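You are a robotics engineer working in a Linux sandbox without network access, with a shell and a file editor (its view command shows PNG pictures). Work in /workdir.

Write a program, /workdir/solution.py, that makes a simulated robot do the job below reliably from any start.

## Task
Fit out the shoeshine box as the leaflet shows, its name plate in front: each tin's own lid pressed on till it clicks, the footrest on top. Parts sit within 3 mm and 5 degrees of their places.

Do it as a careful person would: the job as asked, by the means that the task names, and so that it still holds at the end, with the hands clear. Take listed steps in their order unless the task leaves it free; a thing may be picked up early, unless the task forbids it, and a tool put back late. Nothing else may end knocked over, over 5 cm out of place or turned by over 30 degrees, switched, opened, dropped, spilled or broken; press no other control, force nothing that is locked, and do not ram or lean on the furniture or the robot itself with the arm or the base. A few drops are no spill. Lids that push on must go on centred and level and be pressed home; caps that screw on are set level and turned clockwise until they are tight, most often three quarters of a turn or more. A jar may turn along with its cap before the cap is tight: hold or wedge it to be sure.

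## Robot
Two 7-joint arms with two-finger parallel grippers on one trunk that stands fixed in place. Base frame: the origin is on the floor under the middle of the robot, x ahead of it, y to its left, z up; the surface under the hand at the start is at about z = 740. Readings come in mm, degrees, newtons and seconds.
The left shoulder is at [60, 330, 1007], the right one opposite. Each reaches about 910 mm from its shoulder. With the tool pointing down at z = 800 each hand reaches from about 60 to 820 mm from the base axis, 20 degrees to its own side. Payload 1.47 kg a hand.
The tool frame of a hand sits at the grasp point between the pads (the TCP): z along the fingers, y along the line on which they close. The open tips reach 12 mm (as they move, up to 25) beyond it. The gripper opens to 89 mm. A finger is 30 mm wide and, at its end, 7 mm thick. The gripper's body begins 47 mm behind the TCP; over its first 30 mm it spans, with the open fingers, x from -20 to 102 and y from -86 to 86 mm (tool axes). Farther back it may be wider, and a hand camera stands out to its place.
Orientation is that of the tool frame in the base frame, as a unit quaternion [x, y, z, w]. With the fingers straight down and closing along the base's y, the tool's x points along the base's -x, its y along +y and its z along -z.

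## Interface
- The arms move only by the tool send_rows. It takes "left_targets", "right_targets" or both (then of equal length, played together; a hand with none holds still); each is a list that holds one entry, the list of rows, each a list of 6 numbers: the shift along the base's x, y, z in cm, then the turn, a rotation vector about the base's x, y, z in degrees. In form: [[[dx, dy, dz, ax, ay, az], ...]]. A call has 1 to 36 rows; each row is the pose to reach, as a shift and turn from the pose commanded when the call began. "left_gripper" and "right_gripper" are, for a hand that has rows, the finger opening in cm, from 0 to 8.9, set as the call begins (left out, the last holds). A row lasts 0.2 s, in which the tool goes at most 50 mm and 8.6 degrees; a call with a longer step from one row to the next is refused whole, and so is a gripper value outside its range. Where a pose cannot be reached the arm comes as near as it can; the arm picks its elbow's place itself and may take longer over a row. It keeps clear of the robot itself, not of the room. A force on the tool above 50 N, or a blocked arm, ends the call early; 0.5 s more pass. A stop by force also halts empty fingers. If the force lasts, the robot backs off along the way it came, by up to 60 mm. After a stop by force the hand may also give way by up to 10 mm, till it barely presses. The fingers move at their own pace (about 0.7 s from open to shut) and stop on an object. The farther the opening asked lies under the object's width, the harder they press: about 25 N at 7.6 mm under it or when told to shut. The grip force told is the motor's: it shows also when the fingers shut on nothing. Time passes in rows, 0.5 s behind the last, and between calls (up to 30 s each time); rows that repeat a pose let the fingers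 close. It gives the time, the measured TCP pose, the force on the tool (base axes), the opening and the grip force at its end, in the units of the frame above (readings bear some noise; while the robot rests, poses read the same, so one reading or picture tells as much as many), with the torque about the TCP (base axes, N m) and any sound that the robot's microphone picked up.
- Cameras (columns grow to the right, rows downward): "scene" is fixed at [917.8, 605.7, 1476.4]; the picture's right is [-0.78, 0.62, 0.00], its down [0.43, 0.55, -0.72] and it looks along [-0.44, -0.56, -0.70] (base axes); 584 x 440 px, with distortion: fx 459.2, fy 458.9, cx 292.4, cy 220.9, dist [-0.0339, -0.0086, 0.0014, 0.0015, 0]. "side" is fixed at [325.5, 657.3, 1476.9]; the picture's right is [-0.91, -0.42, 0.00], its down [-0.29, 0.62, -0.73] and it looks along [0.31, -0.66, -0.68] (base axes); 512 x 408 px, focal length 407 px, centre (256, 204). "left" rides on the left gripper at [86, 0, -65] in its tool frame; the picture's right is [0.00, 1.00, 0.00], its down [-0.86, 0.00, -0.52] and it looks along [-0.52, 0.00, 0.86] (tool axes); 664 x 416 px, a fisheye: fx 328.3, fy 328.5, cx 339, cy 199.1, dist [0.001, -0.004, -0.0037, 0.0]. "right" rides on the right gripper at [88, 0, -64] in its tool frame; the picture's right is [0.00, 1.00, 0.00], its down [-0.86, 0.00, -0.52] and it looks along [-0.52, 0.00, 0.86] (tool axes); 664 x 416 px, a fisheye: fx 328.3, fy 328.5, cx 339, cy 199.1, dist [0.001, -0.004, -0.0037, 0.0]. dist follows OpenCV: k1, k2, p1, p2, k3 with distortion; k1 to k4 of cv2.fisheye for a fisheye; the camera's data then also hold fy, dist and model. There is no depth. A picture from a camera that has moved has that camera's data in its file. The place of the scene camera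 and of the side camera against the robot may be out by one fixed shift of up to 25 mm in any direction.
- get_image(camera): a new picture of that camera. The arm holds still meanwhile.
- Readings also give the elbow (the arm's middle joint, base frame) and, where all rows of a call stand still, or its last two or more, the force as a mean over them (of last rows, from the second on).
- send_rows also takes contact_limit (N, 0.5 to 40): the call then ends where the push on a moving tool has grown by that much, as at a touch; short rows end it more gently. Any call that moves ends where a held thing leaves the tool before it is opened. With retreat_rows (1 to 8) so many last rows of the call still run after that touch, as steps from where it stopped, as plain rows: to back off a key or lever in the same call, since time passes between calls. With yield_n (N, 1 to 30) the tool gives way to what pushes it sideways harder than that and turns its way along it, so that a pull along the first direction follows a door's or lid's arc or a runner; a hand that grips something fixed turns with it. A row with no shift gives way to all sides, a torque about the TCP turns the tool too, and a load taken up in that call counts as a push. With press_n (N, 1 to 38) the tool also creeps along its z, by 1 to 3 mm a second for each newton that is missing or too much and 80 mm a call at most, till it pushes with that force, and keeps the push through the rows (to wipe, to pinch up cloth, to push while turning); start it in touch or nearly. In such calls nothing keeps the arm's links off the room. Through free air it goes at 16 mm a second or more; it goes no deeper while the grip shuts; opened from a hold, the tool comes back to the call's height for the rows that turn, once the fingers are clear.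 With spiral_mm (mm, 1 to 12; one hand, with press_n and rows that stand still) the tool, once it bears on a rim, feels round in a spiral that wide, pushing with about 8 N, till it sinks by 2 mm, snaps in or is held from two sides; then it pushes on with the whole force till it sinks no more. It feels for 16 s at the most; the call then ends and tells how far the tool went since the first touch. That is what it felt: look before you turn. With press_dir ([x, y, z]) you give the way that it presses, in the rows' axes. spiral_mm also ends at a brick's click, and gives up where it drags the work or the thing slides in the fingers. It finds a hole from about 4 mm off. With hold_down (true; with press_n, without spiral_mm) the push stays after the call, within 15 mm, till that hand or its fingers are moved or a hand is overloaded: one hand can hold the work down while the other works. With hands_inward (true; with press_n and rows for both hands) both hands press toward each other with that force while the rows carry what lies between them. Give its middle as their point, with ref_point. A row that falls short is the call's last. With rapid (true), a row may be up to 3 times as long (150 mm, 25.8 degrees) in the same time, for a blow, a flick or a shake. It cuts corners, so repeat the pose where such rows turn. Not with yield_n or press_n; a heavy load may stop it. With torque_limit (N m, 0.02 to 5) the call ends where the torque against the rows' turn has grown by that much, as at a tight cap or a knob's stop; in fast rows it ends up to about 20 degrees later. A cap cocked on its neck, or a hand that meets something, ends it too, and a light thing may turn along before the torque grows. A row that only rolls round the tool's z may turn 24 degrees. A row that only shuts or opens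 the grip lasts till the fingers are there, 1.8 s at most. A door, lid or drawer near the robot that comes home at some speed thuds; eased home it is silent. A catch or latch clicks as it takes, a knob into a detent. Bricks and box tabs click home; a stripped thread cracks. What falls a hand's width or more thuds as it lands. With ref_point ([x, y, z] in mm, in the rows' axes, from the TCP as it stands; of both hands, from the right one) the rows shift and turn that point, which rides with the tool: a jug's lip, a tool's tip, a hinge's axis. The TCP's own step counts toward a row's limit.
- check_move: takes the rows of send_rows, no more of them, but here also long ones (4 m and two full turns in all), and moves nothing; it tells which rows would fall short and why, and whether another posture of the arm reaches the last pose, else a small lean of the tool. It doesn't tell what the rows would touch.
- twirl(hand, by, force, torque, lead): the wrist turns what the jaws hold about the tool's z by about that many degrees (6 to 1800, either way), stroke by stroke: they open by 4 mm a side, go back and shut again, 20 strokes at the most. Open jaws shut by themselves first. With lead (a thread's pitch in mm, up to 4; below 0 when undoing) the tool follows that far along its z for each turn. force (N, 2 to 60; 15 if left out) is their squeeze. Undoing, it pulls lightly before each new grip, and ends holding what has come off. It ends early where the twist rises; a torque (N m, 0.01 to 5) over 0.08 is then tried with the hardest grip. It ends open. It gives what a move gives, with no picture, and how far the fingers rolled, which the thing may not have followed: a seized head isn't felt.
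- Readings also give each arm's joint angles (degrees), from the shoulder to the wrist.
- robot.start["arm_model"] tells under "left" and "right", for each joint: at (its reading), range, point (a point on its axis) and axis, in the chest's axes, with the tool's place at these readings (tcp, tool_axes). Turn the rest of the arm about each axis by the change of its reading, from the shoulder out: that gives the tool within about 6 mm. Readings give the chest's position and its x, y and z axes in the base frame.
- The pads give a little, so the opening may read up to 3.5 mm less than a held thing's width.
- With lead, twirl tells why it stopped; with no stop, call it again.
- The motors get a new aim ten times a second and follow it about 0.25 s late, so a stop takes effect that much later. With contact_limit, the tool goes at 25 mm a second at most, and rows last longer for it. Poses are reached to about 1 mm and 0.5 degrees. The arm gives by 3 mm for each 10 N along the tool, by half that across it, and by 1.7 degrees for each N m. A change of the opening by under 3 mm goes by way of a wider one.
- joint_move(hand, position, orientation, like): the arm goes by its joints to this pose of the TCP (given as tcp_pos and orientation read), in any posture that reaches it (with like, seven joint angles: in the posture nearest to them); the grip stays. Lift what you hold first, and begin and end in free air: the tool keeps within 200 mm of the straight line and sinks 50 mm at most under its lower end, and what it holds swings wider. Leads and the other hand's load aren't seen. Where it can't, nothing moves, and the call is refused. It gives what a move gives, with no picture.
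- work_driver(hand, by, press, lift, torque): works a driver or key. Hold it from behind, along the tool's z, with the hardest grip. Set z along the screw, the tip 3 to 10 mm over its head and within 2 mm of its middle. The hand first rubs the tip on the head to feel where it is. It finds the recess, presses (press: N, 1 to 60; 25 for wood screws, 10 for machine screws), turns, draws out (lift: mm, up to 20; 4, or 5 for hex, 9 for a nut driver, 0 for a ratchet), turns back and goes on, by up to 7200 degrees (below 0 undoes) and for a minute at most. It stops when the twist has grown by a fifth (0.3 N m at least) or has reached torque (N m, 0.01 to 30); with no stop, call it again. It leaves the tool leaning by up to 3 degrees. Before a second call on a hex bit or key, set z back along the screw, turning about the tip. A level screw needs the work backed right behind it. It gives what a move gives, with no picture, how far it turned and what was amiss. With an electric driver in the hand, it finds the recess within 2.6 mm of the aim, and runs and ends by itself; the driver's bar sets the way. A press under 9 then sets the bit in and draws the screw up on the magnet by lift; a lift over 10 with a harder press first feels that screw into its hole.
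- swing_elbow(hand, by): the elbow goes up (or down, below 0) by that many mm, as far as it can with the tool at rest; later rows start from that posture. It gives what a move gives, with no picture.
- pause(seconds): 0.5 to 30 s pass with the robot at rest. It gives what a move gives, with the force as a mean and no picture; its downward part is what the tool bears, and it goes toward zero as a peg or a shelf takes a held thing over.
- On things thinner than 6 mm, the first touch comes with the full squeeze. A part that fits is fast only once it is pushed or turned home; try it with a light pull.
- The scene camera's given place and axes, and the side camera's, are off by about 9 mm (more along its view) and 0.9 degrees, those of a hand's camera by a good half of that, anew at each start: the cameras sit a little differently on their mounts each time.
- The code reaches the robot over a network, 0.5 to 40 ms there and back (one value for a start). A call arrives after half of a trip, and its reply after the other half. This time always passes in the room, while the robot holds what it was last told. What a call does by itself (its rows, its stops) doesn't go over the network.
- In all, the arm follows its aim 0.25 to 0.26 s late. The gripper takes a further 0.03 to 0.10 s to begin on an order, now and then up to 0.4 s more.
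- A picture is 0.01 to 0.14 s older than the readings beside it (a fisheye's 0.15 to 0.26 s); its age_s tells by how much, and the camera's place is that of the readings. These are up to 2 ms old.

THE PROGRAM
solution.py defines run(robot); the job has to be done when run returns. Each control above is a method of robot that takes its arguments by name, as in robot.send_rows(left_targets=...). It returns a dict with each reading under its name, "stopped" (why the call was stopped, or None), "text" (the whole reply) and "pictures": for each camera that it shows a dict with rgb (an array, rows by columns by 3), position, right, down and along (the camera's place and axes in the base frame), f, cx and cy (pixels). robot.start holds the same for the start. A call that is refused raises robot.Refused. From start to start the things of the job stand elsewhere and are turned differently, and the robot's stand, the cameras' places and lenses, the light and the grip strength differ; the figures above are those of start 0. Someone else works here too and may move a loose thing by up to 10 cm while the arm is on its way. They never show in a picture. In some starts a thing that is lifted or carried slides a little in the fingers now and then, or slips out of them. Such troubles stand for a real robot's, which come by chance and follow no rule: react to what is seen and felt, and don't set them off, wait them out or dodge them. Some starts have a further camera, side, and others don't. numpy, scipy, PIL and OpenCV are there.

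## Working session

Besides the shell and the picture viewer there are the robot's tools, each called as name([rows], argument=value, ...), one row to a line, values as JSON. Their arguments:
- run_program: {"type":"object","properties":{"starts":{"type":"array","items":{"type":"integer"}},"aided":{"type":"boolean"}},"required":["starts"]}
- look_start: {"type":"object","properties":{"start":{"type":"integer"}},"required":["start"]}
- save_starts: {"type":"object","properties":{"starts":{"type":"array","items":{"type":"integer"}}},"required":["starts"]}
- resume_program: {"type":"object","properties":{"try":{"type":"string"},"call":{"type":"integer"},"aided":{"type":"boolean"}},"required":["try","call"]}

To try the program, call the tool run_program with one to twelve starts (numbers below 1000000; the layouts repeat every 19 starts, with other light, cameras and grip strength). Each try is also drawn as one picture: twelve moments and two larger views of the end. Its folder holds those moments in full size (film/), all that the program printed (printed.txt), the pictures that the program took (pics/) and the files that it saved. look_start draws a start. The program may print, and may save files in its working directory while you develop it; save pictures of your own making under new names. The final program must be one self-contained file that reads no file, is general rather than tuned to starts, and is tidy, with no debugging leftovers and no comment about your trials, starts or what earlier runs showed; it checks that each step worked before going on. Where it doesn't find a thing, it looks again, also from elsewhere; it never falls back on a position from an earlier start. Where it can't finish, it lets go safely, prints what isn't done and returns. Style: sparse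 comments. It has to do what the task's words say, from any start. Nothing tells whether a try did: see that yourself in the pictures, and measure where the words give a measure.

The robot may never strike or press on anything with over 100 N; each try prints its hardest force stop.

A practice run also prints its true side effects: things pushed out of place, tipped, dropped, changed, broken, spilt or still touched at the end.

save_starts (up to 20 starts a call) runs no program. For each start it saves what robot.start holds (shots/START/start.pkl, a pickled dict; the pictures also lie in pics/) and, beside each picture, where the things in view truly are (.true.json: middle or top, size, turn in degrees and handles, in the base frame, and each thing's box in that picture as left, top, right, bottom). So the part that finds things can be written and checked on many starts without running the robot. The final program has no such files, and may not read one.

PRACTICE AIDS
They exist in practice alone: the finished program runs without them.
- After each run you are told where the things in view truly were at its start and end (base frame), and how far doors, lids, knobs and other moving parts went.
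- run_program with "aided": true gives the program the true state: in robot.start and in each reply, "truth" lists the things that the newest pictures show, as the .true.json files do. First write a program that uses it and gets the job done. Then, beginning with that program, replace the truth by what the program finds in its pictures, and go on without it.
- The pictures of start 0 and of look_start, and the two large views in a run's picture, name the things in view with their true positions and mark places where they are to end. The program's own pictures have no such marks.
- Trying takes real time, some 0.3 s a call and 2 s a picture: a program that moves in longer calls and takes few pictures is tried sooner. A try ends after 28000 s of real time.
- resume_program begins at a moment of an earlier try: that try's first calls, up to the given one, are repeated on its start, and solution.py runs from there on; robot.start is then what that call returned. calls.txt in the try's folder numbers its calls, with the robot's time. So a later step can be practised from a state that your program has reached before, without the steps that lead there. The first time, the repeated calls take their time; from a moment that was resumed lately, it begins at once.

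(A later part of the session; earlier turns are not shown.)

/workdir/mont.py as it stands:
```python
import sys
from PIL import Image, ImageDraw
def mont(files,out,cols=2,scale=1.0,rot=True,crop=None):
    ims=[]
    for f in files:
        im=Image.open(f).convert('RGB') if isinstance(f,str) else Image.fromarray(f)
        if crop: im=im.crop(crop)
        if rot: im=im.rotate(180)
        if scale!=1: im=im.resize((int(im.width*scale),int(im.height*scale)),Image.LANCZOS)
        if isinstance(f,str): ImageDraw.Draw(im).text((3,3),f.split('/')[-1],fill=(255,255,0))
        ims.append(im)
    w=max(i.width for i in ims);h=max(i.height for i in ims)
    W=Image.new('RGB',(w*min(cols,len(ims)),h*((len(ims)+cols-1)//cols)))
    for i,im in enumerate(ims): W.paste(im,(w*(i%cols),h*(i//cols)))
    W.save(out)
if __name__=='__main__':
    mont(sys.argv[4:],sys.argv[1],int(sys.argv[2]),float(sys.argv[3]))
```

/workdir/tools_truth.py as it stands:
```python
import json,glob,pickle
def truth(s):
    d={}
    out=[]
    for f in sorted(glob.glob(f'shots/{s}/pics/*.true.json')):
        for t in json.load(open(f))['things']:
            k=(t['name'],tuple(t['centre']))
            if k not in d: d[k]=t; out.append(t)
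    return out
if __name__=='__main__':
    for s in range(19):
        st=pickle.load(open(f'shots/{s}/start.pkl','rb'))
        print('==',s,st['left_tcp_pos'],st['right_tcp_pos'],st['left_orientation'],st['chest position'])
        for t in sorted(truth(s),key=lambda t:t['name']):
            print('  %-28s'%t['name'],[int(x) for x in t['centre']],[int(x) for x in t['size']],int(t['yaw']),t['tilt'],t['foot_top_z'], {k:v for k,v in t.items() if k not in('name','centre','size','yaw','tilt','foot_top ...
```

View /workdir/start0/pics/000_scene.png

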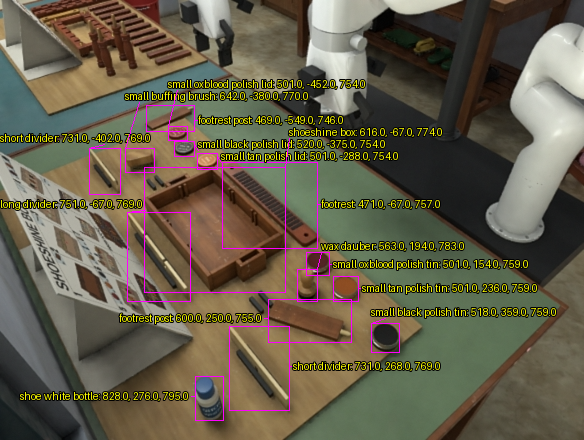

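```bash
cd /workdir && ls runs/007_start19 runs/007_start19/film runs/007_start19/pics | head -70; cat runs/007_start19/pics/*left.json | head -c 1500; python3 - <<'E'
import pickle,numpy as np
from scipy.spatial.transform import Rotation as Rot
for r in ['007_start19','007_start20','008_start31','008_start33']:
    S=pickle.load(open(f'runs/{r}/shots.pkl','rb'))
    print(r)
    for p in S:
        q,R=p['tcp']
        print('  ',p['hand'],p['tag'],q.round(0),'yaw',np.degrees(np.arctan2(-R[1,0],-R[0,0])).round(0),R[:,2].round(2))
E
```

```text
runs/007_start19:
calls.txt
film
film.png
pics
printed.txt
shots.pkl
solution.py

runs/007_start19/film:
00_0s.png
01_7s.png
02_7s.png
03_18s.png
04_18s.png
05_24s.png
06_24s.png
07_32s.png
08_32s.png
09_38s.png
10_38s.png
11_42s.png

runs/007_start19/pics:
000_left.json
000_left.png
000_right.json
000_right.png
000_scene.json
000_scene.png
000_side.json
000_side.png
004_left.json
004_left.png
006_left.json
006_left.png
008_left.json
008_left.png
010_left.json
010_left.png
012_left.json
012_left.png
015_left.json
015_left.png
017_left.json
017_left.png
021_right.json
021_right.png
023_right.json
023_right.png
025_right.json
025_right.png
028_right.json
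028_right.png
030_right.json
030_right.png
033_right.json
033_right.png
035_right.json
035_right.png
{"position": [292.2, 574.1, 1144.8], "right": [0.0008, 1.0, -0.0001], "down": [0.8562, -0.0006, 0.5167], "along": [0.5167, -0.0005, -0.8562], "f": 328.3, "cx": 339.0, "cy": 199.1, "fy": 328.5, "dist": [0.001, -0.004, -0.0037, 0.0], "model": "fisheye", "age_s": 0.19}{"position": [440.6, 266.5, 1120.4], "right": [-0.8243, 0.5648, -0.0388], "down": [0.4763, 0.7289, 0.4919], "along": [0.306, 0.387, -0.8698], "f": 328.3, "cx": 339.0, "cy": 199.1, "fy": 328.5, "dist": [0.001, -0.004, -0.0037, 0.0], "model": "fisheye", "age_s": 0.193}{"position": [441.0, 267.3, 1119.3], "right": [-0.8242, 0.565, -0.0385], "down": [0.4766, 0.7286, 0.4919], "along": [0.306, 0.3871, -0.8698], "f": 328.3, "cx": 339.0, "cy": 199.1, "fy": 328.5, "dist": [0.001, -0.004, -0.0037, 0.0], "model": "fisheye", "age_s": 0.166}{"position": [441.0, 267.2, 1119.4], "right": [-0.8243, 0.565, -0.0385], "down": [0.4764, 0.7286, 0.4921], "along": [0.3061, 0.3872, -0.8697], "f": 328.3, "cx": 339.0, "cy": 199.1, "fy": 328.5, "dist": [0.001, -0.004, -0.0037, 0.0], "model": "fisheye", "age_s": 0.172}{"position": [441.0, 267.2, 1119.4], "right": [-0.8242, 0.565, -0.0386], "down": [0.4765, 0.7286, 0.4921], "along": [0.3061, 0.3872, -0.8697], "f": 328.3, "cx": 339.0, "cy": 199.1, "fy": 328.5, "dist": [0.001, -0.004, -0.0037, 0.0], "model": "fisheye", "age_s": 0.189}{"position": [441.9, 265.8, 1119.4], "right": [-0.8289, 0.5586, -0.0306], "down": [0.4733, 0.7293, 0.494], "along": [0.2982, 0.3949, -0.869], "f": 328.3, "cx": 339.007_start19
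   left start [ 378.  573. 1079.] yaw -0.0 [ 0.  0. -1.]
   right start [ 392. -245. 1044.] yaw -0.0 [ 0.  0. -1.]
   left survey [ 490.  334. 1053.] yaw 56.0 [ 0.02 -0.05 -1.  ]
   left survey [ 490.  335. 1051.] yaw 56.0 [ 0.02 -0.05 -1.  ]
   left survey [ 490.  335. 1051.] yaw 56.0 [ 0.02 -0.05 -1.  ]
   left survey [ 490.  335. 1051.] yaw 56.0 [ 0.02 -0.05 -1.  ]
   left survey [ 490.  335. 1052.] yaw 56.0 [ 0.01 -0.04 -1.  ]
   left survey [ 672.  303. 1001.] yaw -180.0 [ 0.5   0.   -0.87]
   left survey [ 510.  313. 1025.] yaw -180.0 [ 0.18  0.   -0.98]
   right survey [ 598. -233. 1020.] yaw -110.0 [ 0.03  0.08 -1.  ]
   right survey [ 567. -166. 1009.] yaw 180.0 [ 0.  0. -1.]
   right survey [ 603. -147.  970.] yaw -180.0 [ 0.5   0.   -0.87]
   right survey [ 641. -165.  980.] yaw 125.0 [ 0.1  -0.14 -0.98]
   right survey [ 612. -440.  999.] yaw 110.0 [ 0.03 -0.08 -1.  ]
   right survey [ 672. -438. 1003.] yaw 180.0 [ 0.5  -0.   -0.87]
   right survey [ 509. -450. 1024.] yaw -180.0 [ 0.18  0.   -0.98]
007_start20
   left start [ 460.   53. 1035.] yaw -0.0 [ 0.  0. -1.]
   right start [ 462. -370. 1022.] yaw -0.0 [ 0.  0. -1.]
   left survey [ 5.970e+02 -1.000e+00  1.021e+03] yaw 110.0 [ 0.03 -0.08 -1.  ]
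   left survey [ 567.  -67. 1007.] yaw 180.0 [-0. -0. -1.]
   left survey [603. -87. 974.] yaw -180.0 [ 0.5   0.   -0.87]
   left survey [603. -45. 978.] yaw -125.0 [ 0.1   0.14 -0.98]
   left survey [617. 209. 998.] yaw -110.0 [ 0.02  0.08 -1.  ]
   left survey [ 669.  203. 1003.] yaw -180.0 [ 0.5  -0.   -0.86]
   left survey [ 511.  214. 1029.] yaw 180.0 [ 0.18 -0.   -0.98]
   right survey [ 386. -444. 1018.] yaw -92.0 [ 0.  0. -1.]
   right survey [ 386. -444. 1018.] yaw -92.0 [ 0.  0. -1.]
   right survey [ 386. -444. 1018.] yaw -92.0 [ 0.  0. -1.]
   right survey [ 386. -444. 1018.] yaw -92.0 [ 0.  0. -1.]
   right survey [ 386. -444. 1018.] yaw -92.0 [ 0.  0. -1.]
   right survey [ 386. -444. 1018.] yaw -92.0 [ 0.  0. -1.]
   right survey [ 386. -444. 1018.] yaw -92.0 [ 0.  0. -1.]
008_start31
   left start [ 383.  567. 1096.] yaw -0.0 [ 0.  0. -1.]
   right start [ 416. -203. 1048.] yaw -0.0 [ 0.  0. -1.]
   left survey [ 491.  333. 1056.] yaw 55.0 [ 0.02 -0.03 -1.  ]
   left survey [ 490.  332. 1058.] yaw 55.0 [ 0.02 -0.04 -1.  ]
   left survey [ 490.  331. 1057.] yaw 55.0 [ 0.02 -0.04 -1.  ]
   left survey [ 490.  331. 1057.] yaw 55.0 [ 0.02 -0.04 -1.  ]
   left survey [ 490.  331. 1057.] yaw 55.0 [ 0.02 -0.04 -1.  ]
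   left survey [ 671.  304. 1001.] yaw -180.0 [ 0.5  -0.01 -0.87]
   left survey [ 510.  313. 1026.] yaw -180.0 [ 0.18  0.   -0.98]
   right survey [ 597. -233. 1019.] yaw -110.0 [ 0.03  0.08 -1.  ]
   right survey [ 567. -167. 1011.] yaw 180.0 [ 0. -0. -1.]
   right survey [ 601. -147.  971.] yaw 180.0 [ 0.5   0.   -0.87]
   right survey [ 643. -165.  979.] yaw 125.0 [ 0.1  -0.14 -0.98]
   right survey [ 613. -441. 1001.] yaw 110.0 [ 0.03 -0.08 -1.  ]
   right survey [ 672. -437. 1002.] yaw 180.0 [ 0.5   0.   -0.87]
   right survey [ 511. -448. 1026.] yaw -180.0 [ 0.17 -0.   -0.98]
008_start33
   left start [ 392.  553. 1059.] yaw -0.0 [ 0.  0. -1.]
   right start [ 375. -272. 1097.] yaw -0.0 [ 0.  0. -1.]
   left survey [ 491.  312. 1042.] yaw 52.0 [ 0.01 -0.04 -1.  ]
   left survey [ 492.  313. 1040.] yaw 52.0 [ 0.01 -0.04 -1.  ]
   left survey [ 492.  312. 1039.] yaw 53.0 [ 0.01 -0.03 -1.  ]
   left survey [ 492.  312. 1040.] yaw 53.0 [ 0.01 -0.03 -1.  ]
   left survey [ 613.  258. 1002.] yaw -110.0 [ 0.03  0.08 -1.  ]
   left survey [ 671.  253. 1001.] yaw -180.0 [ 0.5   0.   -0.86]
   left survey [ 512.  262. 1025.] yaw -180.0 [ 0.18 -0.   -0.98]
   right survey [ 598. -285. 1018.] yaw -110.0 [ 0.03  0.08 -1.  ]
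   right survey [ 567. -216. 1010.] yaw -180.0 [ 0. -0. -1.]
   right survey [ 601. -197.  971.] yaw -180.0 [ 0.5   0.   -0.86]
   right survey [ 642. -215.  979.] yaw 125.0 [ 0.1  -0.14 -0.98]
   right survey [ 614. -493.  999.] yaw 110.0 [ 0.03 -0.08 -1.  ]
   right survey [ 671. -486. 1003.] yaw 180.0 [ 0.5   0.   -0.86]
   right survey [ 512. -498. 1026.] yaw 180.0 [ 0.17  0.   -0.99]
```

```bash
cd /workdir
python3 - <<'E'
import pickle
from mont import mont
ims=[]
for r,i in [('007_start21',3),('007_start22',7),('007_start25',8),('008_start29',15),('008_start30',4),('008_start37',14)]:
    S=pickle.load(open(f'runs/{r}/shots.pkl','rb')); ims.append(S[i]['rgb'])
mont(ims,'v/a.png',2,1.0)
E
```

```text
(no output)
```

View /workdir/v/a.png

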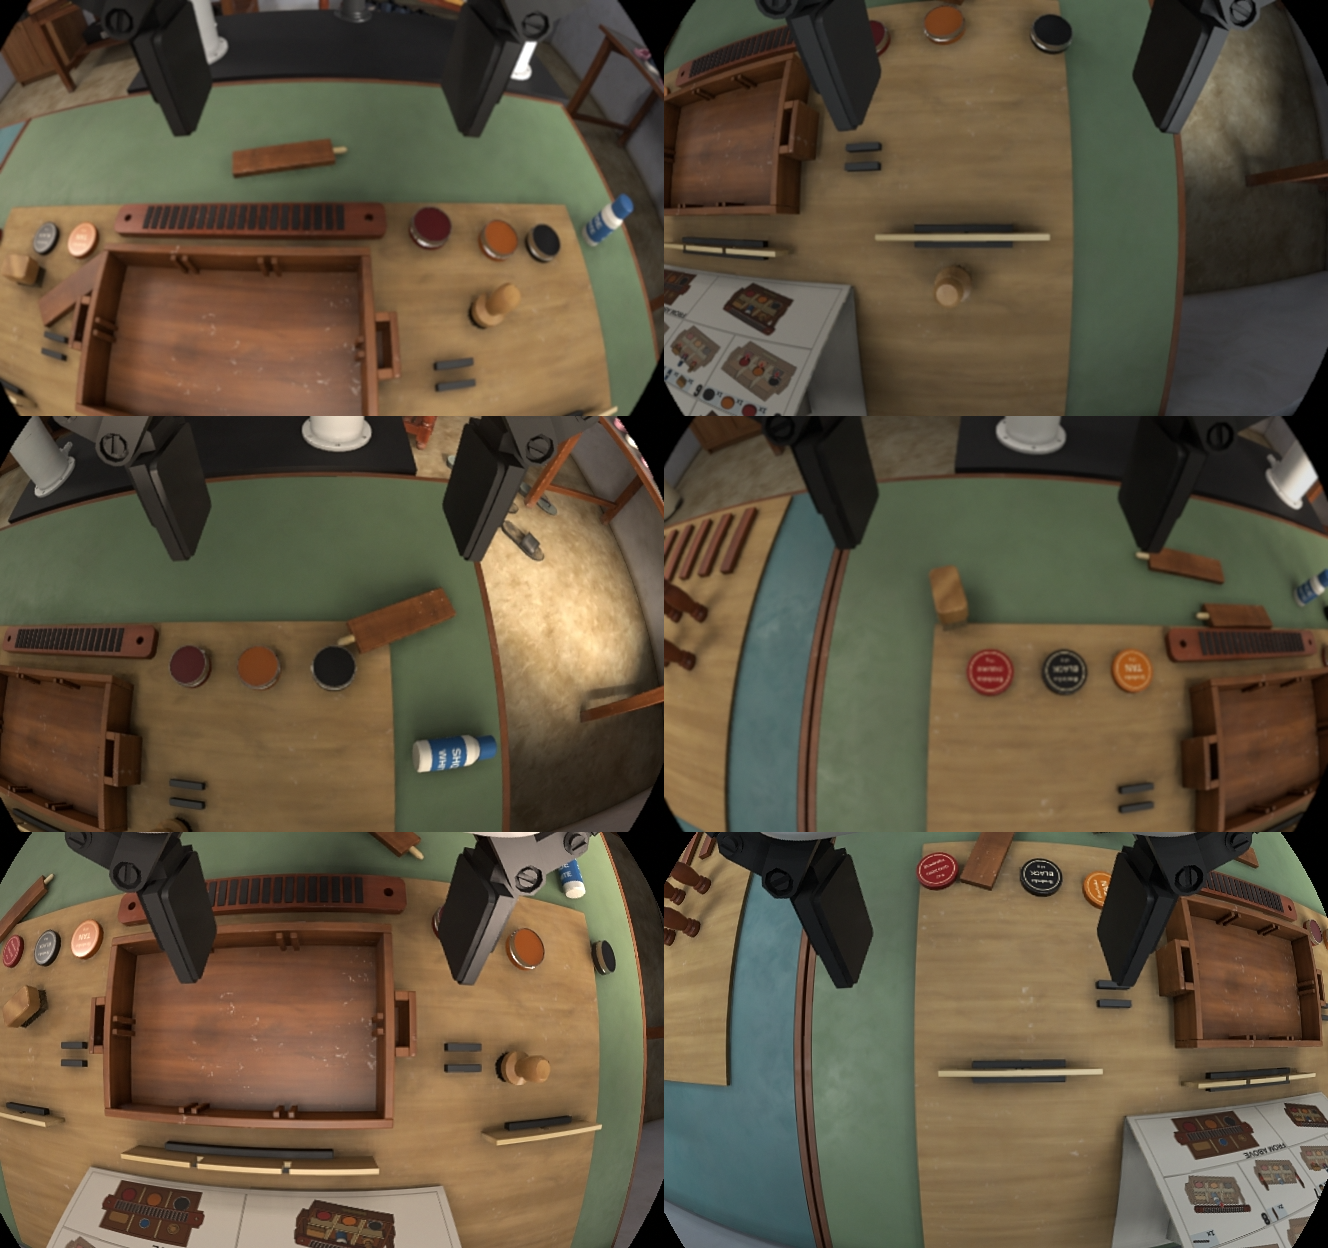

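```bash
cd /workdir && python3 - <<'E'
from tools_truth import truth
for s in (0,9):
  for t in truth(s): print({k:v for k,v in t.items() if k!='box'})
E
cat exp/e5.py; cat runs/006_start0/printed.txt | cut -c1-260 | head -20
```

```text
{'name': 'long divider', 'centre': [751.0, -67.0, 769.0], 'size': [263.0, 6.0, 40.0], 'yaw': -90.0, 'tilt': 0, 'foot_top_z': [749.0, 789.0]}
{'name': 'short divider', 'centre': [731.0, 268.0, 769.0], 'size': [165.0, 6.0, 40.0], 'yaw': -90.0, 'tilt': 0, 'foot_top_z': [749.0, 789.0]}
{'name': 'footrest post', 'centre': [600.0, 250.0, 755.0], 'size': [40.0, 12.0, 154.0], 'yaw': -149.0, 'tilt': 90, 'foot_top_z': [749.0, 761.0]}
{'name': 'short divider', 'centre': [731.0, -402.0, 769.0], 'size': [165.0, 6.0, 40.0], 'yaw': -90.0, 'tilt': 0, 'foot_top_z': [749.0, 789.0]}
{'name': 'footrest post', 'centre': [469.0, -549.0, 746.0], 'size': [40.0, 12.0, 154.0], 'yaw': -85.0, 'tilt': 90, 'foot_top_z': [740.0, 752.0]}
{'name': 'footrest', 'centre': [471.0, -67.0, 757.0], 'size': [334.0, 42.0, 16.0], 'yaw': -90.0, 'tilt': 0, 'foot_top_z': [749.0, 765.0]}
{'name': 'small black polish tin', 'centre': [518.0, 359.0, 759.0], 'size': [48.0, 48.0, 20.0], 'yaw': 172.0, 'tilt': 0, 'foot_top_z': [749.0, 769.0]}
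{'name': 'small tan polish tin', 'centre': [501.0, 236.0, 759.0], 'size': [48.0, 48.0, 20.0], 'yaw': -90.0, 'tilt': 0, 'foot_top_z': [749.0, 769.0]}
{'name': 'small oxblood polish tin', 'centre': [501.0, 154.0, 759.0], 'size': [48.0, 48.0, 20.0], 'yaw': -90.0, 'tilt': 0, 'foot_top_z': [749.0, 769.0]}
{'name': 'wax dauber', 'centre': [563.0, 194.0, 783.0], 'size': [36.0, 36.0, 69.0], 'yaw': -38.0, 'tilt': 0, 'foot_top_z': [749.0, 818.0]}
{'name': 'shoe white bottle', 'centre': [828.0, 276.0, 795.0], 'size': [34.0, 34.0, 92.0], 'yaw': 84.0, 'tilt': 0, 'foot_top_z': [749.0, 841.0]}
{'name': 'small buffing brush', 'centre': [642.0, -380.0, 770.0], 'size': [66.0, 34.0, 42.0], 'yaw': -17.0, 'tilt': 0, 'foot_top_z': [749.0, 791.0]}
{'name': 'small black polish lid', 'centre': [520.0, -375.0, 754.0], 'size': [52.0, 51.0, 10.0], 'yaw': -50.0, 'tilt': 0, 'foot_top_z': [749.0, 759.0]}
{'name': 'small tan polish lid', 'centre': [501.0, -288.0, 754.0], 'size': [52.0, 51.0, 10.0], 'yaw': -90.0, 'tilt': 0, 'foot_top_z': [749.0, 759.0]}
{'name': 'small oxblood polish lid', 'centre': [501.0, -452.0, 754.0], 'size': [52.0, 51.0, 10.0], 'yaw': -90.0, 'tilt': 0, 'foot_top_z': [749.0, 759.0]}
{'name': 'shoeshine box', 'centre': [616.0, -67.0, 774.0], 'size': [322.0, 184.0, 50.0], 'yaw': -90.0, 'tilt': 0, 'foot_top_z': [749.0, 799.0]}
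{'name': 'long divider', 'centre': [801.0, 33.0, 769.0], 'size': [263.0, 6.0, 40.0], 'yaw': -90.0, 'tilt': 0, 'foot_top_z': [749.0, 789.0]}
{'name': 'short divider', 'centre': [781.0, 368.0, 769.0], 'size': [165.0, 6.0, 40.0], 'yaw': -90.0, 'tilt': 0, 'foot_top_z': [749.0, 789.0]}
{'name': 'footrest post', 'centre': [670.0, 485.0, 755.0], 'size': [40.0, 12.0, 154.0], 'yaw': -16.0, 'tilt': 84, 'foot_top_z': [740.0, 770.0]}
{'name': 'short divider', 'centre': [781.0, -302.0, 769.0], 'size': [165.0, 6.0, 40.0], 'yaw': -90.0, 'tilt': 0, 'foot_top_z': [749.0, 789.0]}
{'name': 'footrest post', 'centre': [625.0, -341.0, 755.0], 'size': [40.0, 12.0, 154.0], 'yaw': 165.0, 'tilt': 90, 'foot_top_z': [749.0, 761.0]}
{'name': 'footrest', 'centre': [521.0, 33.0, 757.0], 'size': [334.0, 42.0, 16.0], 'yaw': -90.0, 'tilt': 0, 'foot_top_z': [749.0, 765.0]}
{'name': 'small black polish tin', 'centre': [551.0, 418.0, 759.0], 'size': [48.0, 48.0, 20.0], 'yaw': -90.0, 'tilt': 0, 'foot_top_z': [749.0, 769.0]}
{'name': 'small tan polish tin', 'centre': [551.0, 336.0, 759.0], 'size': [48.0, 48.0, 20.0], 'yaw': -90.0, 'tilt': 0, 'foot_top_z': [749.0, 769.0]}
{'name': 'small oxblood polish tin', 'centre': [551.0, 254.0, 759.0], 'size': [48.0, 48.0, 20.0], 'yaw': -90.0, 'tilt': 0, 'foot_top_z': [749.0, 769.0]}
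{'name': 'wax dauber', 'centre': [452.0, 155.0, 774.0], 'size': [36.0, 36.0, 69.0], 'yaw': -21.0, 'tilt': 0, 'foot_top_z': [740.0, 809.0]}
{'name': 'shoe white bottle', 'centre': [556.0, 527.0, 786.0], 'size': [34.0, 34.0, 92.0], 'yaw': 125.0, 'tilt': 0, 'foot_top_z': [740.0, 832.0]}
{'name': 'small buffing brush', 'centre': [721.0, -279.0, 770.0], 'size': [66.0, 34.0, 42.0], 'yaw': 60.0, 'tilt': 0, 'foot_top_z': [749.0, 791.0]}
{'name': 'small black polish lid', 'centre': [551.0, -270.0, 754.0], 'size': [52.0, 51.0, 10.0], 'yaw': -90.0, 'tilt': 0, 'foot_top_z': [749.0, 759.0]}
{'name': 'small tan polish lid', 'centre': [551.0, -188.0, 754.0], 'size': [52.0, 51.0, 10.0], 'yaw': -90.0, 'tilt': 0, 'foot_top_z': [749.0, 759.0]}
{'name': 'small oxblood polish lid', 'centre': [557.0, -436.0, 750.0], 'size': [52.0, 51.0, 10.0], 'yaw': 61.0, 'tilt': 12, 'foot_top_z': [738.0, 763.0]}
{'name': 'shoeshine box', 'centre': [666.0, 33.0, 774.0], 'size': [322.0, 184.0, 50.0], 'yaw': -90.0, 'tilt': 0, 'foot_top_z': [749.0, 799.0]}
def run(robot):
    b=Bot(robot); L='left'
    b.go('right',[400,-400,1030],-90,quiet=True)
    for p,yaw,tilt in (([570,20,860],180,(0,0)),([616,0,860],270,(-30,0))):
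        p=np.array(p,float); R=ori(yaw,tilt)
        b.go(L,p,yaw,tilt)
        def err():
            q,Q=b.pose(L); return np.r_[q-p,Rot.from_matrix(Q@R.T).as_rotvec(degrees=True)]
        for ax in (0,1,5):
            out=[]
            for s in [1]*6+[-1]*12+[1]*6:
                r=[0]*6; r[ax]=s*(.03 if ax<3 else .15); b.send(L,[r]); out.append(err())
            print('axis',ax); print(np.array(out).T.round(1)[[0,1,2,5]].tolist())
        for name,off in (('up',[0,0,.8,0,0,0]),('diag',[.3,.3,.8,0,0,1.])):
            print(name)
            for k in range(7):
                e=err()*[.1,.1,.1,1,1,1]*(k in (1,2,3))
                b.send(L,[np.array(off)-e,np.array(off)-e,np.array(off)/2-e,-e]); print('  ',err().round(2))
            out=[]
            for k in range(6):
                b.send(L,[[0,0,-.3,0,0,0]]); out.append(err())
            print(np.array(out).T.round(1).tolist())
            b.send(L,[[0,0,1.8,0,0,0]])
        print('dither')
        for k in range(6):
            e=err()*[.1,.1,.1,1,1,1]*(k in (1,2,3))
            d=np.array([.25,.25,.25,.6,.6,1.])
            b.send(L,[d*a-e for a in (1,1,-.7,-.7,.5,.5,-.3,-.3,.15,.15,0,0)]); print('  ',err().round(2))
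        for k in range(3):
            b.r=robot.pause(seconds=1); print('  p',err().round(2))
left [570.  20. 860.] 180 [0. 0.] err [0.9 0.4 0.3] [-0.11 -0.23  0.23] None [37.4, 30.5, -7.5, 93.6, 4.6, 56.1, 28.5] [0.3, -0.7, -0.2] 88.9 ['left_mean force: [0.11, 0.24, -0.12]', 'right_mean force: [0.02, 0.03, 0.16]']
axis 0
[[0.8, 0.8, 1.3, 1.3, 2.0, 2.0, 2.0, 1.4, 0.9, 0.9, 0.4, 0.4, 0.4, 0.5, 0.4, -1.0, -1.0, -2.0, -2.1, -2.0, -1.2, -0.7, -0.7, -0.7], [0.5, 0.5, 0.0, 0.0, -0.7, -0.7, -0.7, 0.1, -1.0, -0.9, -0.6, -0.6, -0.6, -0.5, -0.6, -0.8, -0.6, 0.1, 0.1, 0.1, -0.6, 0.0, -0.1
axis 1
[[-0.7, 0.4, 0.3, 0.1, 0.1, 0.9, 0.8, 0.1, 0.2, 0.2, 0.7, 0.8, 0.8, 0.2, 0.3, -0.3, -0.2, -0.2, -0.2, -0.2, -0.2, -0.2, -0.6, -0.5], [-0.1, 1.0, 0.9, 0.8, 0.8, 1.7, 1.6, 0.8, 0.9, 0.9, 0.3, 0.3, 0.3, -0.5, -0.4, -1.5, -1.4, -1.4, -1.4, -1.4, -1.4, -1.4, -0.1, 
axis 5
[[-0.5, -0.5, -0.5, -0.5, -0.5, -0.5, -1.3, -0.3, -0.5, -0.7, -0.7, -0.4, -0.5, -0.4, 0.9, 0.2, -0.1, -0.1, -0.7, -0.7, -0.7, 0.1, 0.1, 0.8], [0.1, 0.1, 0.1, 0.1, 0.1, 0.1, -0.9, -1.4, 0.1, 0.0, 0.0, -0.2, -0.1, -0.1, 0.3, -0.6, -0.2, -0.2, 0.3, 0.3, 0.3, 1.1,
up
   [-0.6  -0.3  -0.3  -0.11 -0.23  0.11]
   [0.1  0.7  0.5  0.34 0.23 0.11]
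   [ 0.1  -0.6  -0.1  -0.   -0.11 -0.46]
   [-0.2   0.3  -0.1  -0.46  0.23  0.11]
   [ 0.7   1.2  -0.2  -0.46  0.23  0.23]
   [ 0.6   0.3   0.2  -0.46  0.23  0.11]
   [ 1.4  -0.8   0.   -0.46  0.34  0.23]
[[1.2, 1.0, 0.4, 0.7, 0.6, 0.6], [-0.1, -0.1, 0.5, 0.3, 0.0, 0.2], [-3.1, -6.2, -9.2, -12.1, -15.3, -17.7], [-0.5, -0.5, -0.5, -0.5, -0.5, -0.5], [0.2, 0.2, 0.2, 0.2, 0.2, 0.2], [0.2, 0.1, 0.1, 0.1, 0.2, 0.1]]
diag
   [ 0.4   0.   -0.7  -0.34  0.34  0.34]
   [ 0.5   0.3   0.8  -0.11 -0.11  0.  ]
   [ 0.1   0.3   1.1   0.46 -0.34  0.  ]
```

```bash
mkdir -p /workdir/src && cd /workdir && cat > exp/base2.py <<'E'
import numpy as np, pickle, time
from scipy.spatial.transform import Rotation as Rot
DOWN=np.diag([-1.,1,-1]); X,Y,Z=np.eye(3)
def rv(*v): return Rot.from_rotvec(np.ravel(v),degrees=True).as_matrix()
def turn(R): return Rot.from_matrix(R).as_rotvec(degrees=True)
def ori(yaw,tilt=(0,0)): return rv(tilt[0],tilt[1],0)@rv(0,0,yaw)@DOWN
def split(R,near):
    z=R[:,2]; ax=np.cross([0,0,-1],z); s=np.linalg.norm(ax)
    t=ax/max(s,1e-9)*np.degrees(np.arctan2(s,-z[2]))
    M=rv(t).T@R@DOWN
    yaw=np.degrees(np.arctan2(M[1,0],M[0,0]))
    return near+(yaw-near+180)%360-180,t[:2]
def tip(w): return np.sqrt(55**2-(w/2-9)**2)-30
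SH=[]; ST={}
def extra(r):
    return [l for l in r['text'].split('\n') if not any(k in l for k in ('clock','tcp_pos','orientation','ft_force','_moment','gripper_width','grip_force','joint angles','_elbow','chest','joints allow','mean force'))]
class Arm:
    def __init__(s,robot,h):
        s.robot=robot; s.h=h; s.sg=1 if h=='left' else -1; ST['r']=robot.start; s.aim=s.pose()
    def get(s,k): return np.array(ST['r'][s.h+'_'+k],float)
    def pose(s): return s.get('tcp_pos'),Rot.from_quat(s.get('orientation')).as_matrix()
    def home(s):
        p=[380,450*s.sg,1020]; R=ori(180)
        ST['r']=s.robot.joint_move(hand=s.h,position=p,orientation=Rot.from_matrix(R).as_quat().tolist(),like=[-20,-25,0,130,0,75,-20])
        s.aim=np.array(p,float),R; s.say('home')
    def say(s,tag,p=None,R=None):
        q,Q=s.pose(); r=ST['r']
        print(s.h[0],tag,q.round(1),*(() if p is None else ('err',(q-p).round(1),turn(Q@R.T).round(1))),r['stopped'] or '','J',s.get('joint angles').round().astype(int),'F',s.get('ft_force'),s.get('moment'),'w',s.get('gripper_width'),s.get('grip_force'),*extra(r))
    def send(s,P,**kw):
        for i in range(0,len(P),36):
            pb,Rb=s.aim
            rows=[[*map(float,(q-pb)/10),*map(float,turn(R@Rb.T))] for q,R in P[i:i+36]]
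            r=ST['r']=s.robot.send_rows(**{s.h+'_targets':[rows]},**kw)
            s.aim=P[i:i+36][-1]
            if r['stopped'] or 'press_n' in kw or 'out of reach' in r['text']:
                s.aim=s.pose(); break
        return r
    def path(s,a,b,step=40,deg=8):
        mid=170*s.sg
        y0,t0=split(a[1],mid); y1,t1=split(b[1],mid)
        n=int(max(np.linalg.norm(b[0]-a[0])/step,(abs(y1-y0)+np.linalg.norm(t1-t0))/deg))+1
        return [(a[0]+(b[0]-a[0])*k/n,ori(y0+(y1-y0)*k/n,t0+(t1-t0)*k/n)) for k in range(1,n+1)]
    def go(s,*way,hold=0,step=40,tag=None,**kw):
        P=[s.aim]
        for p,R in way: P+=s.path(P[-1],(np.array(p,float),R),step)
        r=s.send(P[1:]+[P[-1]]*hold,**kw)
        if tag or r['stopped'] or 'out of reach' in r['text']: s.say(tag or 'go',*P[-1])
        return r
    def over(s,p,R,z=900,**kw):
        a,A=s.aim; p=np.array(p,float)
        return s.go(([a[0],a[1],max(z,a[2])],A),([p[0],p[1],max(z,p[2])],R),(p,R),**kw)
    def settle(s,p,R,arm=0,tol=.5,n=6):
        p=np.array(p,float)
        for k in range(n):
            q,Q=s.pose(); e=np.linalg.norm((q-p)[:2])+arm*np.radians(abs(turn(Q@R.T)[2]))
            if e<tol: break
            s.aim=q,Q; s.go((p,R))
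        s.say('settled %d'%k,p,R)
    def grip(s,w,tag=None):
        r=s.send([s.aim],**{s.h+'_gripper':w/10})
        if tag: s.say(tag)
    def pic(s,tag=''):
        r=s.robot.get_image(camera=s.h); p=dict(r['pictures'][s.h]); p.update(hand=s.h,tag=tag,tcp=s.pose(),width=float(s.get('gripper_width')),truth=r.get('truth'))
        SH.append(p); return p
    def look(s,at,dist,yaw,pitch,tag='',z=900):
        R=ori(yaw,(rv(0,0,yaw)@[0,pitch,0])[:2])
        s.over(np.array(at,float)-R@np.array([-.52,0,.856])*dist-R@np.array([86,0,-65]),R,z=z,hold=2); return s.pic(tag)
def find(p,name,near=None):
    T=[t for t in p['truth'] if name in t['name']]
    if near is not None: T.sort(key=lambda t:np.linalg.norm(np.array(t['centre'][:2])-near[:2]))
    t=T[0] if T else None
    if t: print('   TRUTH',t['name'],t['centre'],t['yaw'],t['tilt'],t['foot_top_z'])
    return t
def save(): pickle.dump(SH,open('shots.pkl','wb'))
E
cat > exp/e7.py <<'E'
def insert(a,p,R,top,arm=0,lim=4,z=900):
    p=np.array(p,float)
    a.over(p+Z*(top+6),R,z=z,hold=2); a.pic('pre')
    a.settle(p+Z*(top+6),R,arm,.6)
    for k in range(5):
        a.go((p-Z*1.5,R),step=5,contact_limit=lim,tag='down')
        q,Q=a.pose()
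        if q[2]-p[2]<2: return True
        amp=.8+.5*k
        P=[(np.array([p[0]+amp*np.cos(t),p[1]+amp*np.sin(t),q[2]]),rv(0,0,np.degrees(amp*.7/max(arm,60))*np.sin(t*2.3))@R) for t in np.arange(16)*.8]
        a.send(P+[(np.array([p[0],p[1],q[2]]),R)],press_n=4,press_dir=[0,0,-1]); a.say('wiggle',p,R)
def take(a,p,R,w,z=900,op=None):
    p=np.array(p,float)
    a.over(p+Z*40,R,z=z,**{a.h+'_gripper':(op or w+14)/10}); a.go((p,R),step=8,contact_limit=6,tag='at'); a.grip(0,'grip')
    a.go((p+Z*8,R),step=3,hold=2); a.pic('held')
def drop(a,w):
    a.grip(w,'open'); p,R=a.aim; a.go((p+Z*60,R),step=15,hold=2); return a.pic('after')
def run(robot):
    L,Rr=Arm(robot,'left'),Arm(robot,'right')
    L.home(); Rr.home()
    B=np.array([616,-67,749.])
    try:
        R=ori(270,(-25,0)); g=np.array([0,0,40-14+tip(6)])
        take(L,B+[135,0,0]+g+[0,10,0],R,6)
        insert(L,B+[0,0,9]+g+[0,10,0],R,41,130); find(drop(L,14),'long')
        take(L,B+[115,335-40,0]+g,ori(270),6)
        insert(L,B+[-40,45,9]+g,ori(180),41,80); find(drop(L,14),'short',B)
        L.over([380,450,1020],ori(180))
        take(Rr,B+[115,-335+40,0]+g,ori(-270),6)
        insert(Rr,B+[-40,-45,9]+g,ori(-180),41,80); find(drop(Rr,14),'short',B-Y*45)
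        Rr.over([380,-450,1020],ori(180))
        for name,at,cy in (('black polish tin',[518,359,760],90),('tan polish tin',[501,236,760],0),('oxblood polish tin',[501,154,760],-90)):
            t=find(L.look(at,220,180,0,'look'),name); c=np.array(t['centre'])
            g=Z*(-10+7+tip(48))
            take(L,c+g,ori(180),48)
            insert(L,B+[-43,cy,19]+g,ori(180),41); find(drop(L,54),name)
        L.over([380,450,1020],ori(180))
        for name,at,cy,off in (('tan polish lid',[501,-288,760],0,0),('black polish lid',[520,-375,760],90,1.5),('oxblood polish lid',[501,-452,760],-90,3)):
            t=find(Rr.look(at,220,180,0,'look'),name); c=np.array(t['centre'])
            g=Z*(-5+2+tip(51)); R=ori(180)
            take(Rr,c+g,R,51)
            p=B+[-43+off,cy,9+20+5]+g
            Rr.over(p+Z*25,R,hold=2); Rr.pic('pre'); Rr.settle(p+Z*4,R,0,.5)
            for lim in (3,5,8,12):
                r=Rr.go((p-Z*16,R),step=2,contact_limit=lim,tag='press %d'%lim)
                if 'click' in r['text']: break
            find(Rr.pic('pressed'),name)
            find(drop(Rr,57),name); find(SH[-1],name.replace('lid','tin'))
    finally: save()
E
cat exp/base2.py exp/e7.py > solution.py
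```

```text
(no output)
```

run_program(starts=[0], aided=true)

```text
start 0: the program ran to its end; ended at 228 s after 163 calls; force stops 0; side effects: none; picture: runs/009_start0/film.png
truly, at the start (base frame, mm): long divider middle [751.0, -67.0, 769.0], turned -90.0 degrees; short divider middle [731.0, 268.0, 769.0], turned -90.0 degrees; footrest post middle [600.0, 250.0, 755.0], turned -149.0 degrees; short divider middle [731.0, -402.0, 769.0], turned -90.0 degrees; footrest post middle [469.0, -549.0, 746.0], turned -85.0 degrees; footrest middle [471.0, -67.0, 757.0], turned -90.0 degrees; small black polish tin middle [518.0, 359.0, 759.0], turned 172.0 degrees; small tan polish tin middle [501.0, 236.0, 759.0], turned -90.0 degrees; small oxblood polish tin middle [501.0, 154.0, 759.0], turned -90.0 degrees; wax dauber middle [563.0, 194.0, 783.0], turned -38.0 degrees; shoe white bottle middle [828.0, 276.0, 795.0], turned 84.0 degrees; small buffing brush middle [642.0, -380.0, 770.0], turned -17.0 degrees; small black polish lid middle [520.0, -375.0, 754.0], turned -50.0 degrees; small tan polish lid middle [501.0, -288.0, 754.0], turned -90.0 degrees; small oxblood polish lid middle [501.0, -452.0, 754.0], turned -90.0 degrees; shoeshine box middle [616.0, -67.0, 774.0], turned -90.0 degrees
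truly, at the end (base frame, mm): long divider middle [751.0, -67.0, 769.0], turned -90.0 degrees; short divider middle [615.0, -23.0, 777.0], turned -180.0 degrees; footrest post middle [600.0, 250.0, 755.0], turned -149.0 degrees; short divider middle [615.0, -113.0, 777.0], turned 0.0 degrees; footrest post middle [469.0, -549.0, 746.0], turned -85.0 degrees; footrest middle [471.0, -67.0, 757.0], turned -90.0 degrees; small black polish tin middle [574.0, 22.0, 767.0], turned 172.0 degrees; small tan polish tin middle [575.0, -67.0, 767.0], turned -89.0 degrees; small oxblood polish tin middle [575.0, -158.0, 767.0], turned -89.0 degrees; wax dauber middle [563.0, 194.0, 783.0], turned -38.0 degrees; shoe white bottle middle [828.0, 276.0, 795.0], turned 84.0 degrees; small buffing brush middle [642.0, -380.0, 770.0], turned -17.0 degrees; small black polish lid middle [574.0, 22.0, 775.0], turned -51.0 degrees; small tan polish lid middle [575.0, -67.0, 775.0], turned -90.0 degrees; small oxblood polish lid middle [575.0, -158.0, 776.0], turned -91.0 degrees; shoeshine box middle [615.0, -68.0, 774.0], turned -90.0 degrees
.7  773.7]  J [-25  17  10 132  -6  32 -11] F [-0.5  0.5  0. ] [-0.03  0.    0.03] w 52.4 25.0
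r settled 5 [ 575.2 -157.   806.3] err [-0.8  0.  -0.2] [ 0.1  0.1 -0.1]  J [ -2  28  22 110 -14  45  28] F [0.2 1.1 0.2] [0.   0.03 0.01] w 52.4 24.6
r press 3 [ 575.8 -156.7  801.4] err [-0.2  0.3 14.9] [ 0.1  0.1 -0.1] stopped in row 5 (right hand): the force on the tool changed by as much as was asked; the commanded pose now lies on the row's line, as far along as the tool got J [ -2  28  22 110 -15  44  28] F [0.3 0.6 0.6] [0.01 0.01 0.01] w 52.4 24.6 stopped in row 5 (right hand): the force on the tool changed by as much as was asked; the commanded pose now lies on the row's line, as far along as the tool got
r press 5 [ 576.2 -156.9  801. ] err [ 0.2  0.1 14.5] [ 0.1  0.1 -0.1] stopped in row 4 (right hand): the force on the tool changed by as much as was asked; the commanded pose now lies on the row's line, as far along as the tool got J [ -2  28  22 110 -15  44  28] F [ 1.  -0.1  1.4] [-0.02  0.01 -0.02] w 52.4 24.7 stopped in row 4 (right hand): the force on the tool changed by as much as was asked; the commanded pose now lies on the row's line, as far along as the tool got
r press 8 [ 576.1 -156.2  797.6] err [ 0.1  0.8 11.1] [-0.2 -0.2 -0.2] stopped in row 6 (right hand): the force on the tool changed by as much as was asked; the commanded pose now lies on the row's line, as far along as the tool got J [ -1  29  21 110 -15  44  29] F [ 0.1  1.2 -0.1] [0.02 0.03 0.  ] w 52.4 24.5 stopped in row 6 (right hand): the force on the tool changed by as much as was asked; the commanded pose now lies on the row's line, as far along as the tool got
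r press 12 [ 576.9 -157.2  796.2] err [ 0.9 -0.2  9.7] [ 0.1 -0.3 -0.1] stopped in row 6 (right hand): the force on the tool changed by as much as was asked; the commanded pose now lies on the row's line, as far along as the tool got J [ -1  29  21 110 -15  43  29] F [-0.2 -0.8  2.7] [-0.02  0.    0.02] w 52.4 24.7 stopped in row 6 (right hand): the force on the tool changed by as much as was asked; the commanded pose now lies on the row's line, as far along as the tool got
   TRUTH small oxblood polish lid [578.0, -157.0, 779.0] -91.0 9 [769.0, 789.0]
r open [ 574.8 -157.2  794.8]  J [ -2  29  22 111 -14  43  28] F [0.8 0.9 0.2] [-0.02  0.01  0.03] w 56.4 0.0
   TRUTH small oxblood polish lid [575.0, -158.0, 776.0] -91.0 0 [771.0, 781.0]
   TRUTH small oxblood polish tin [575.0, -158.0, 767.0] -89.0 0 [757.0, 777.0]
```

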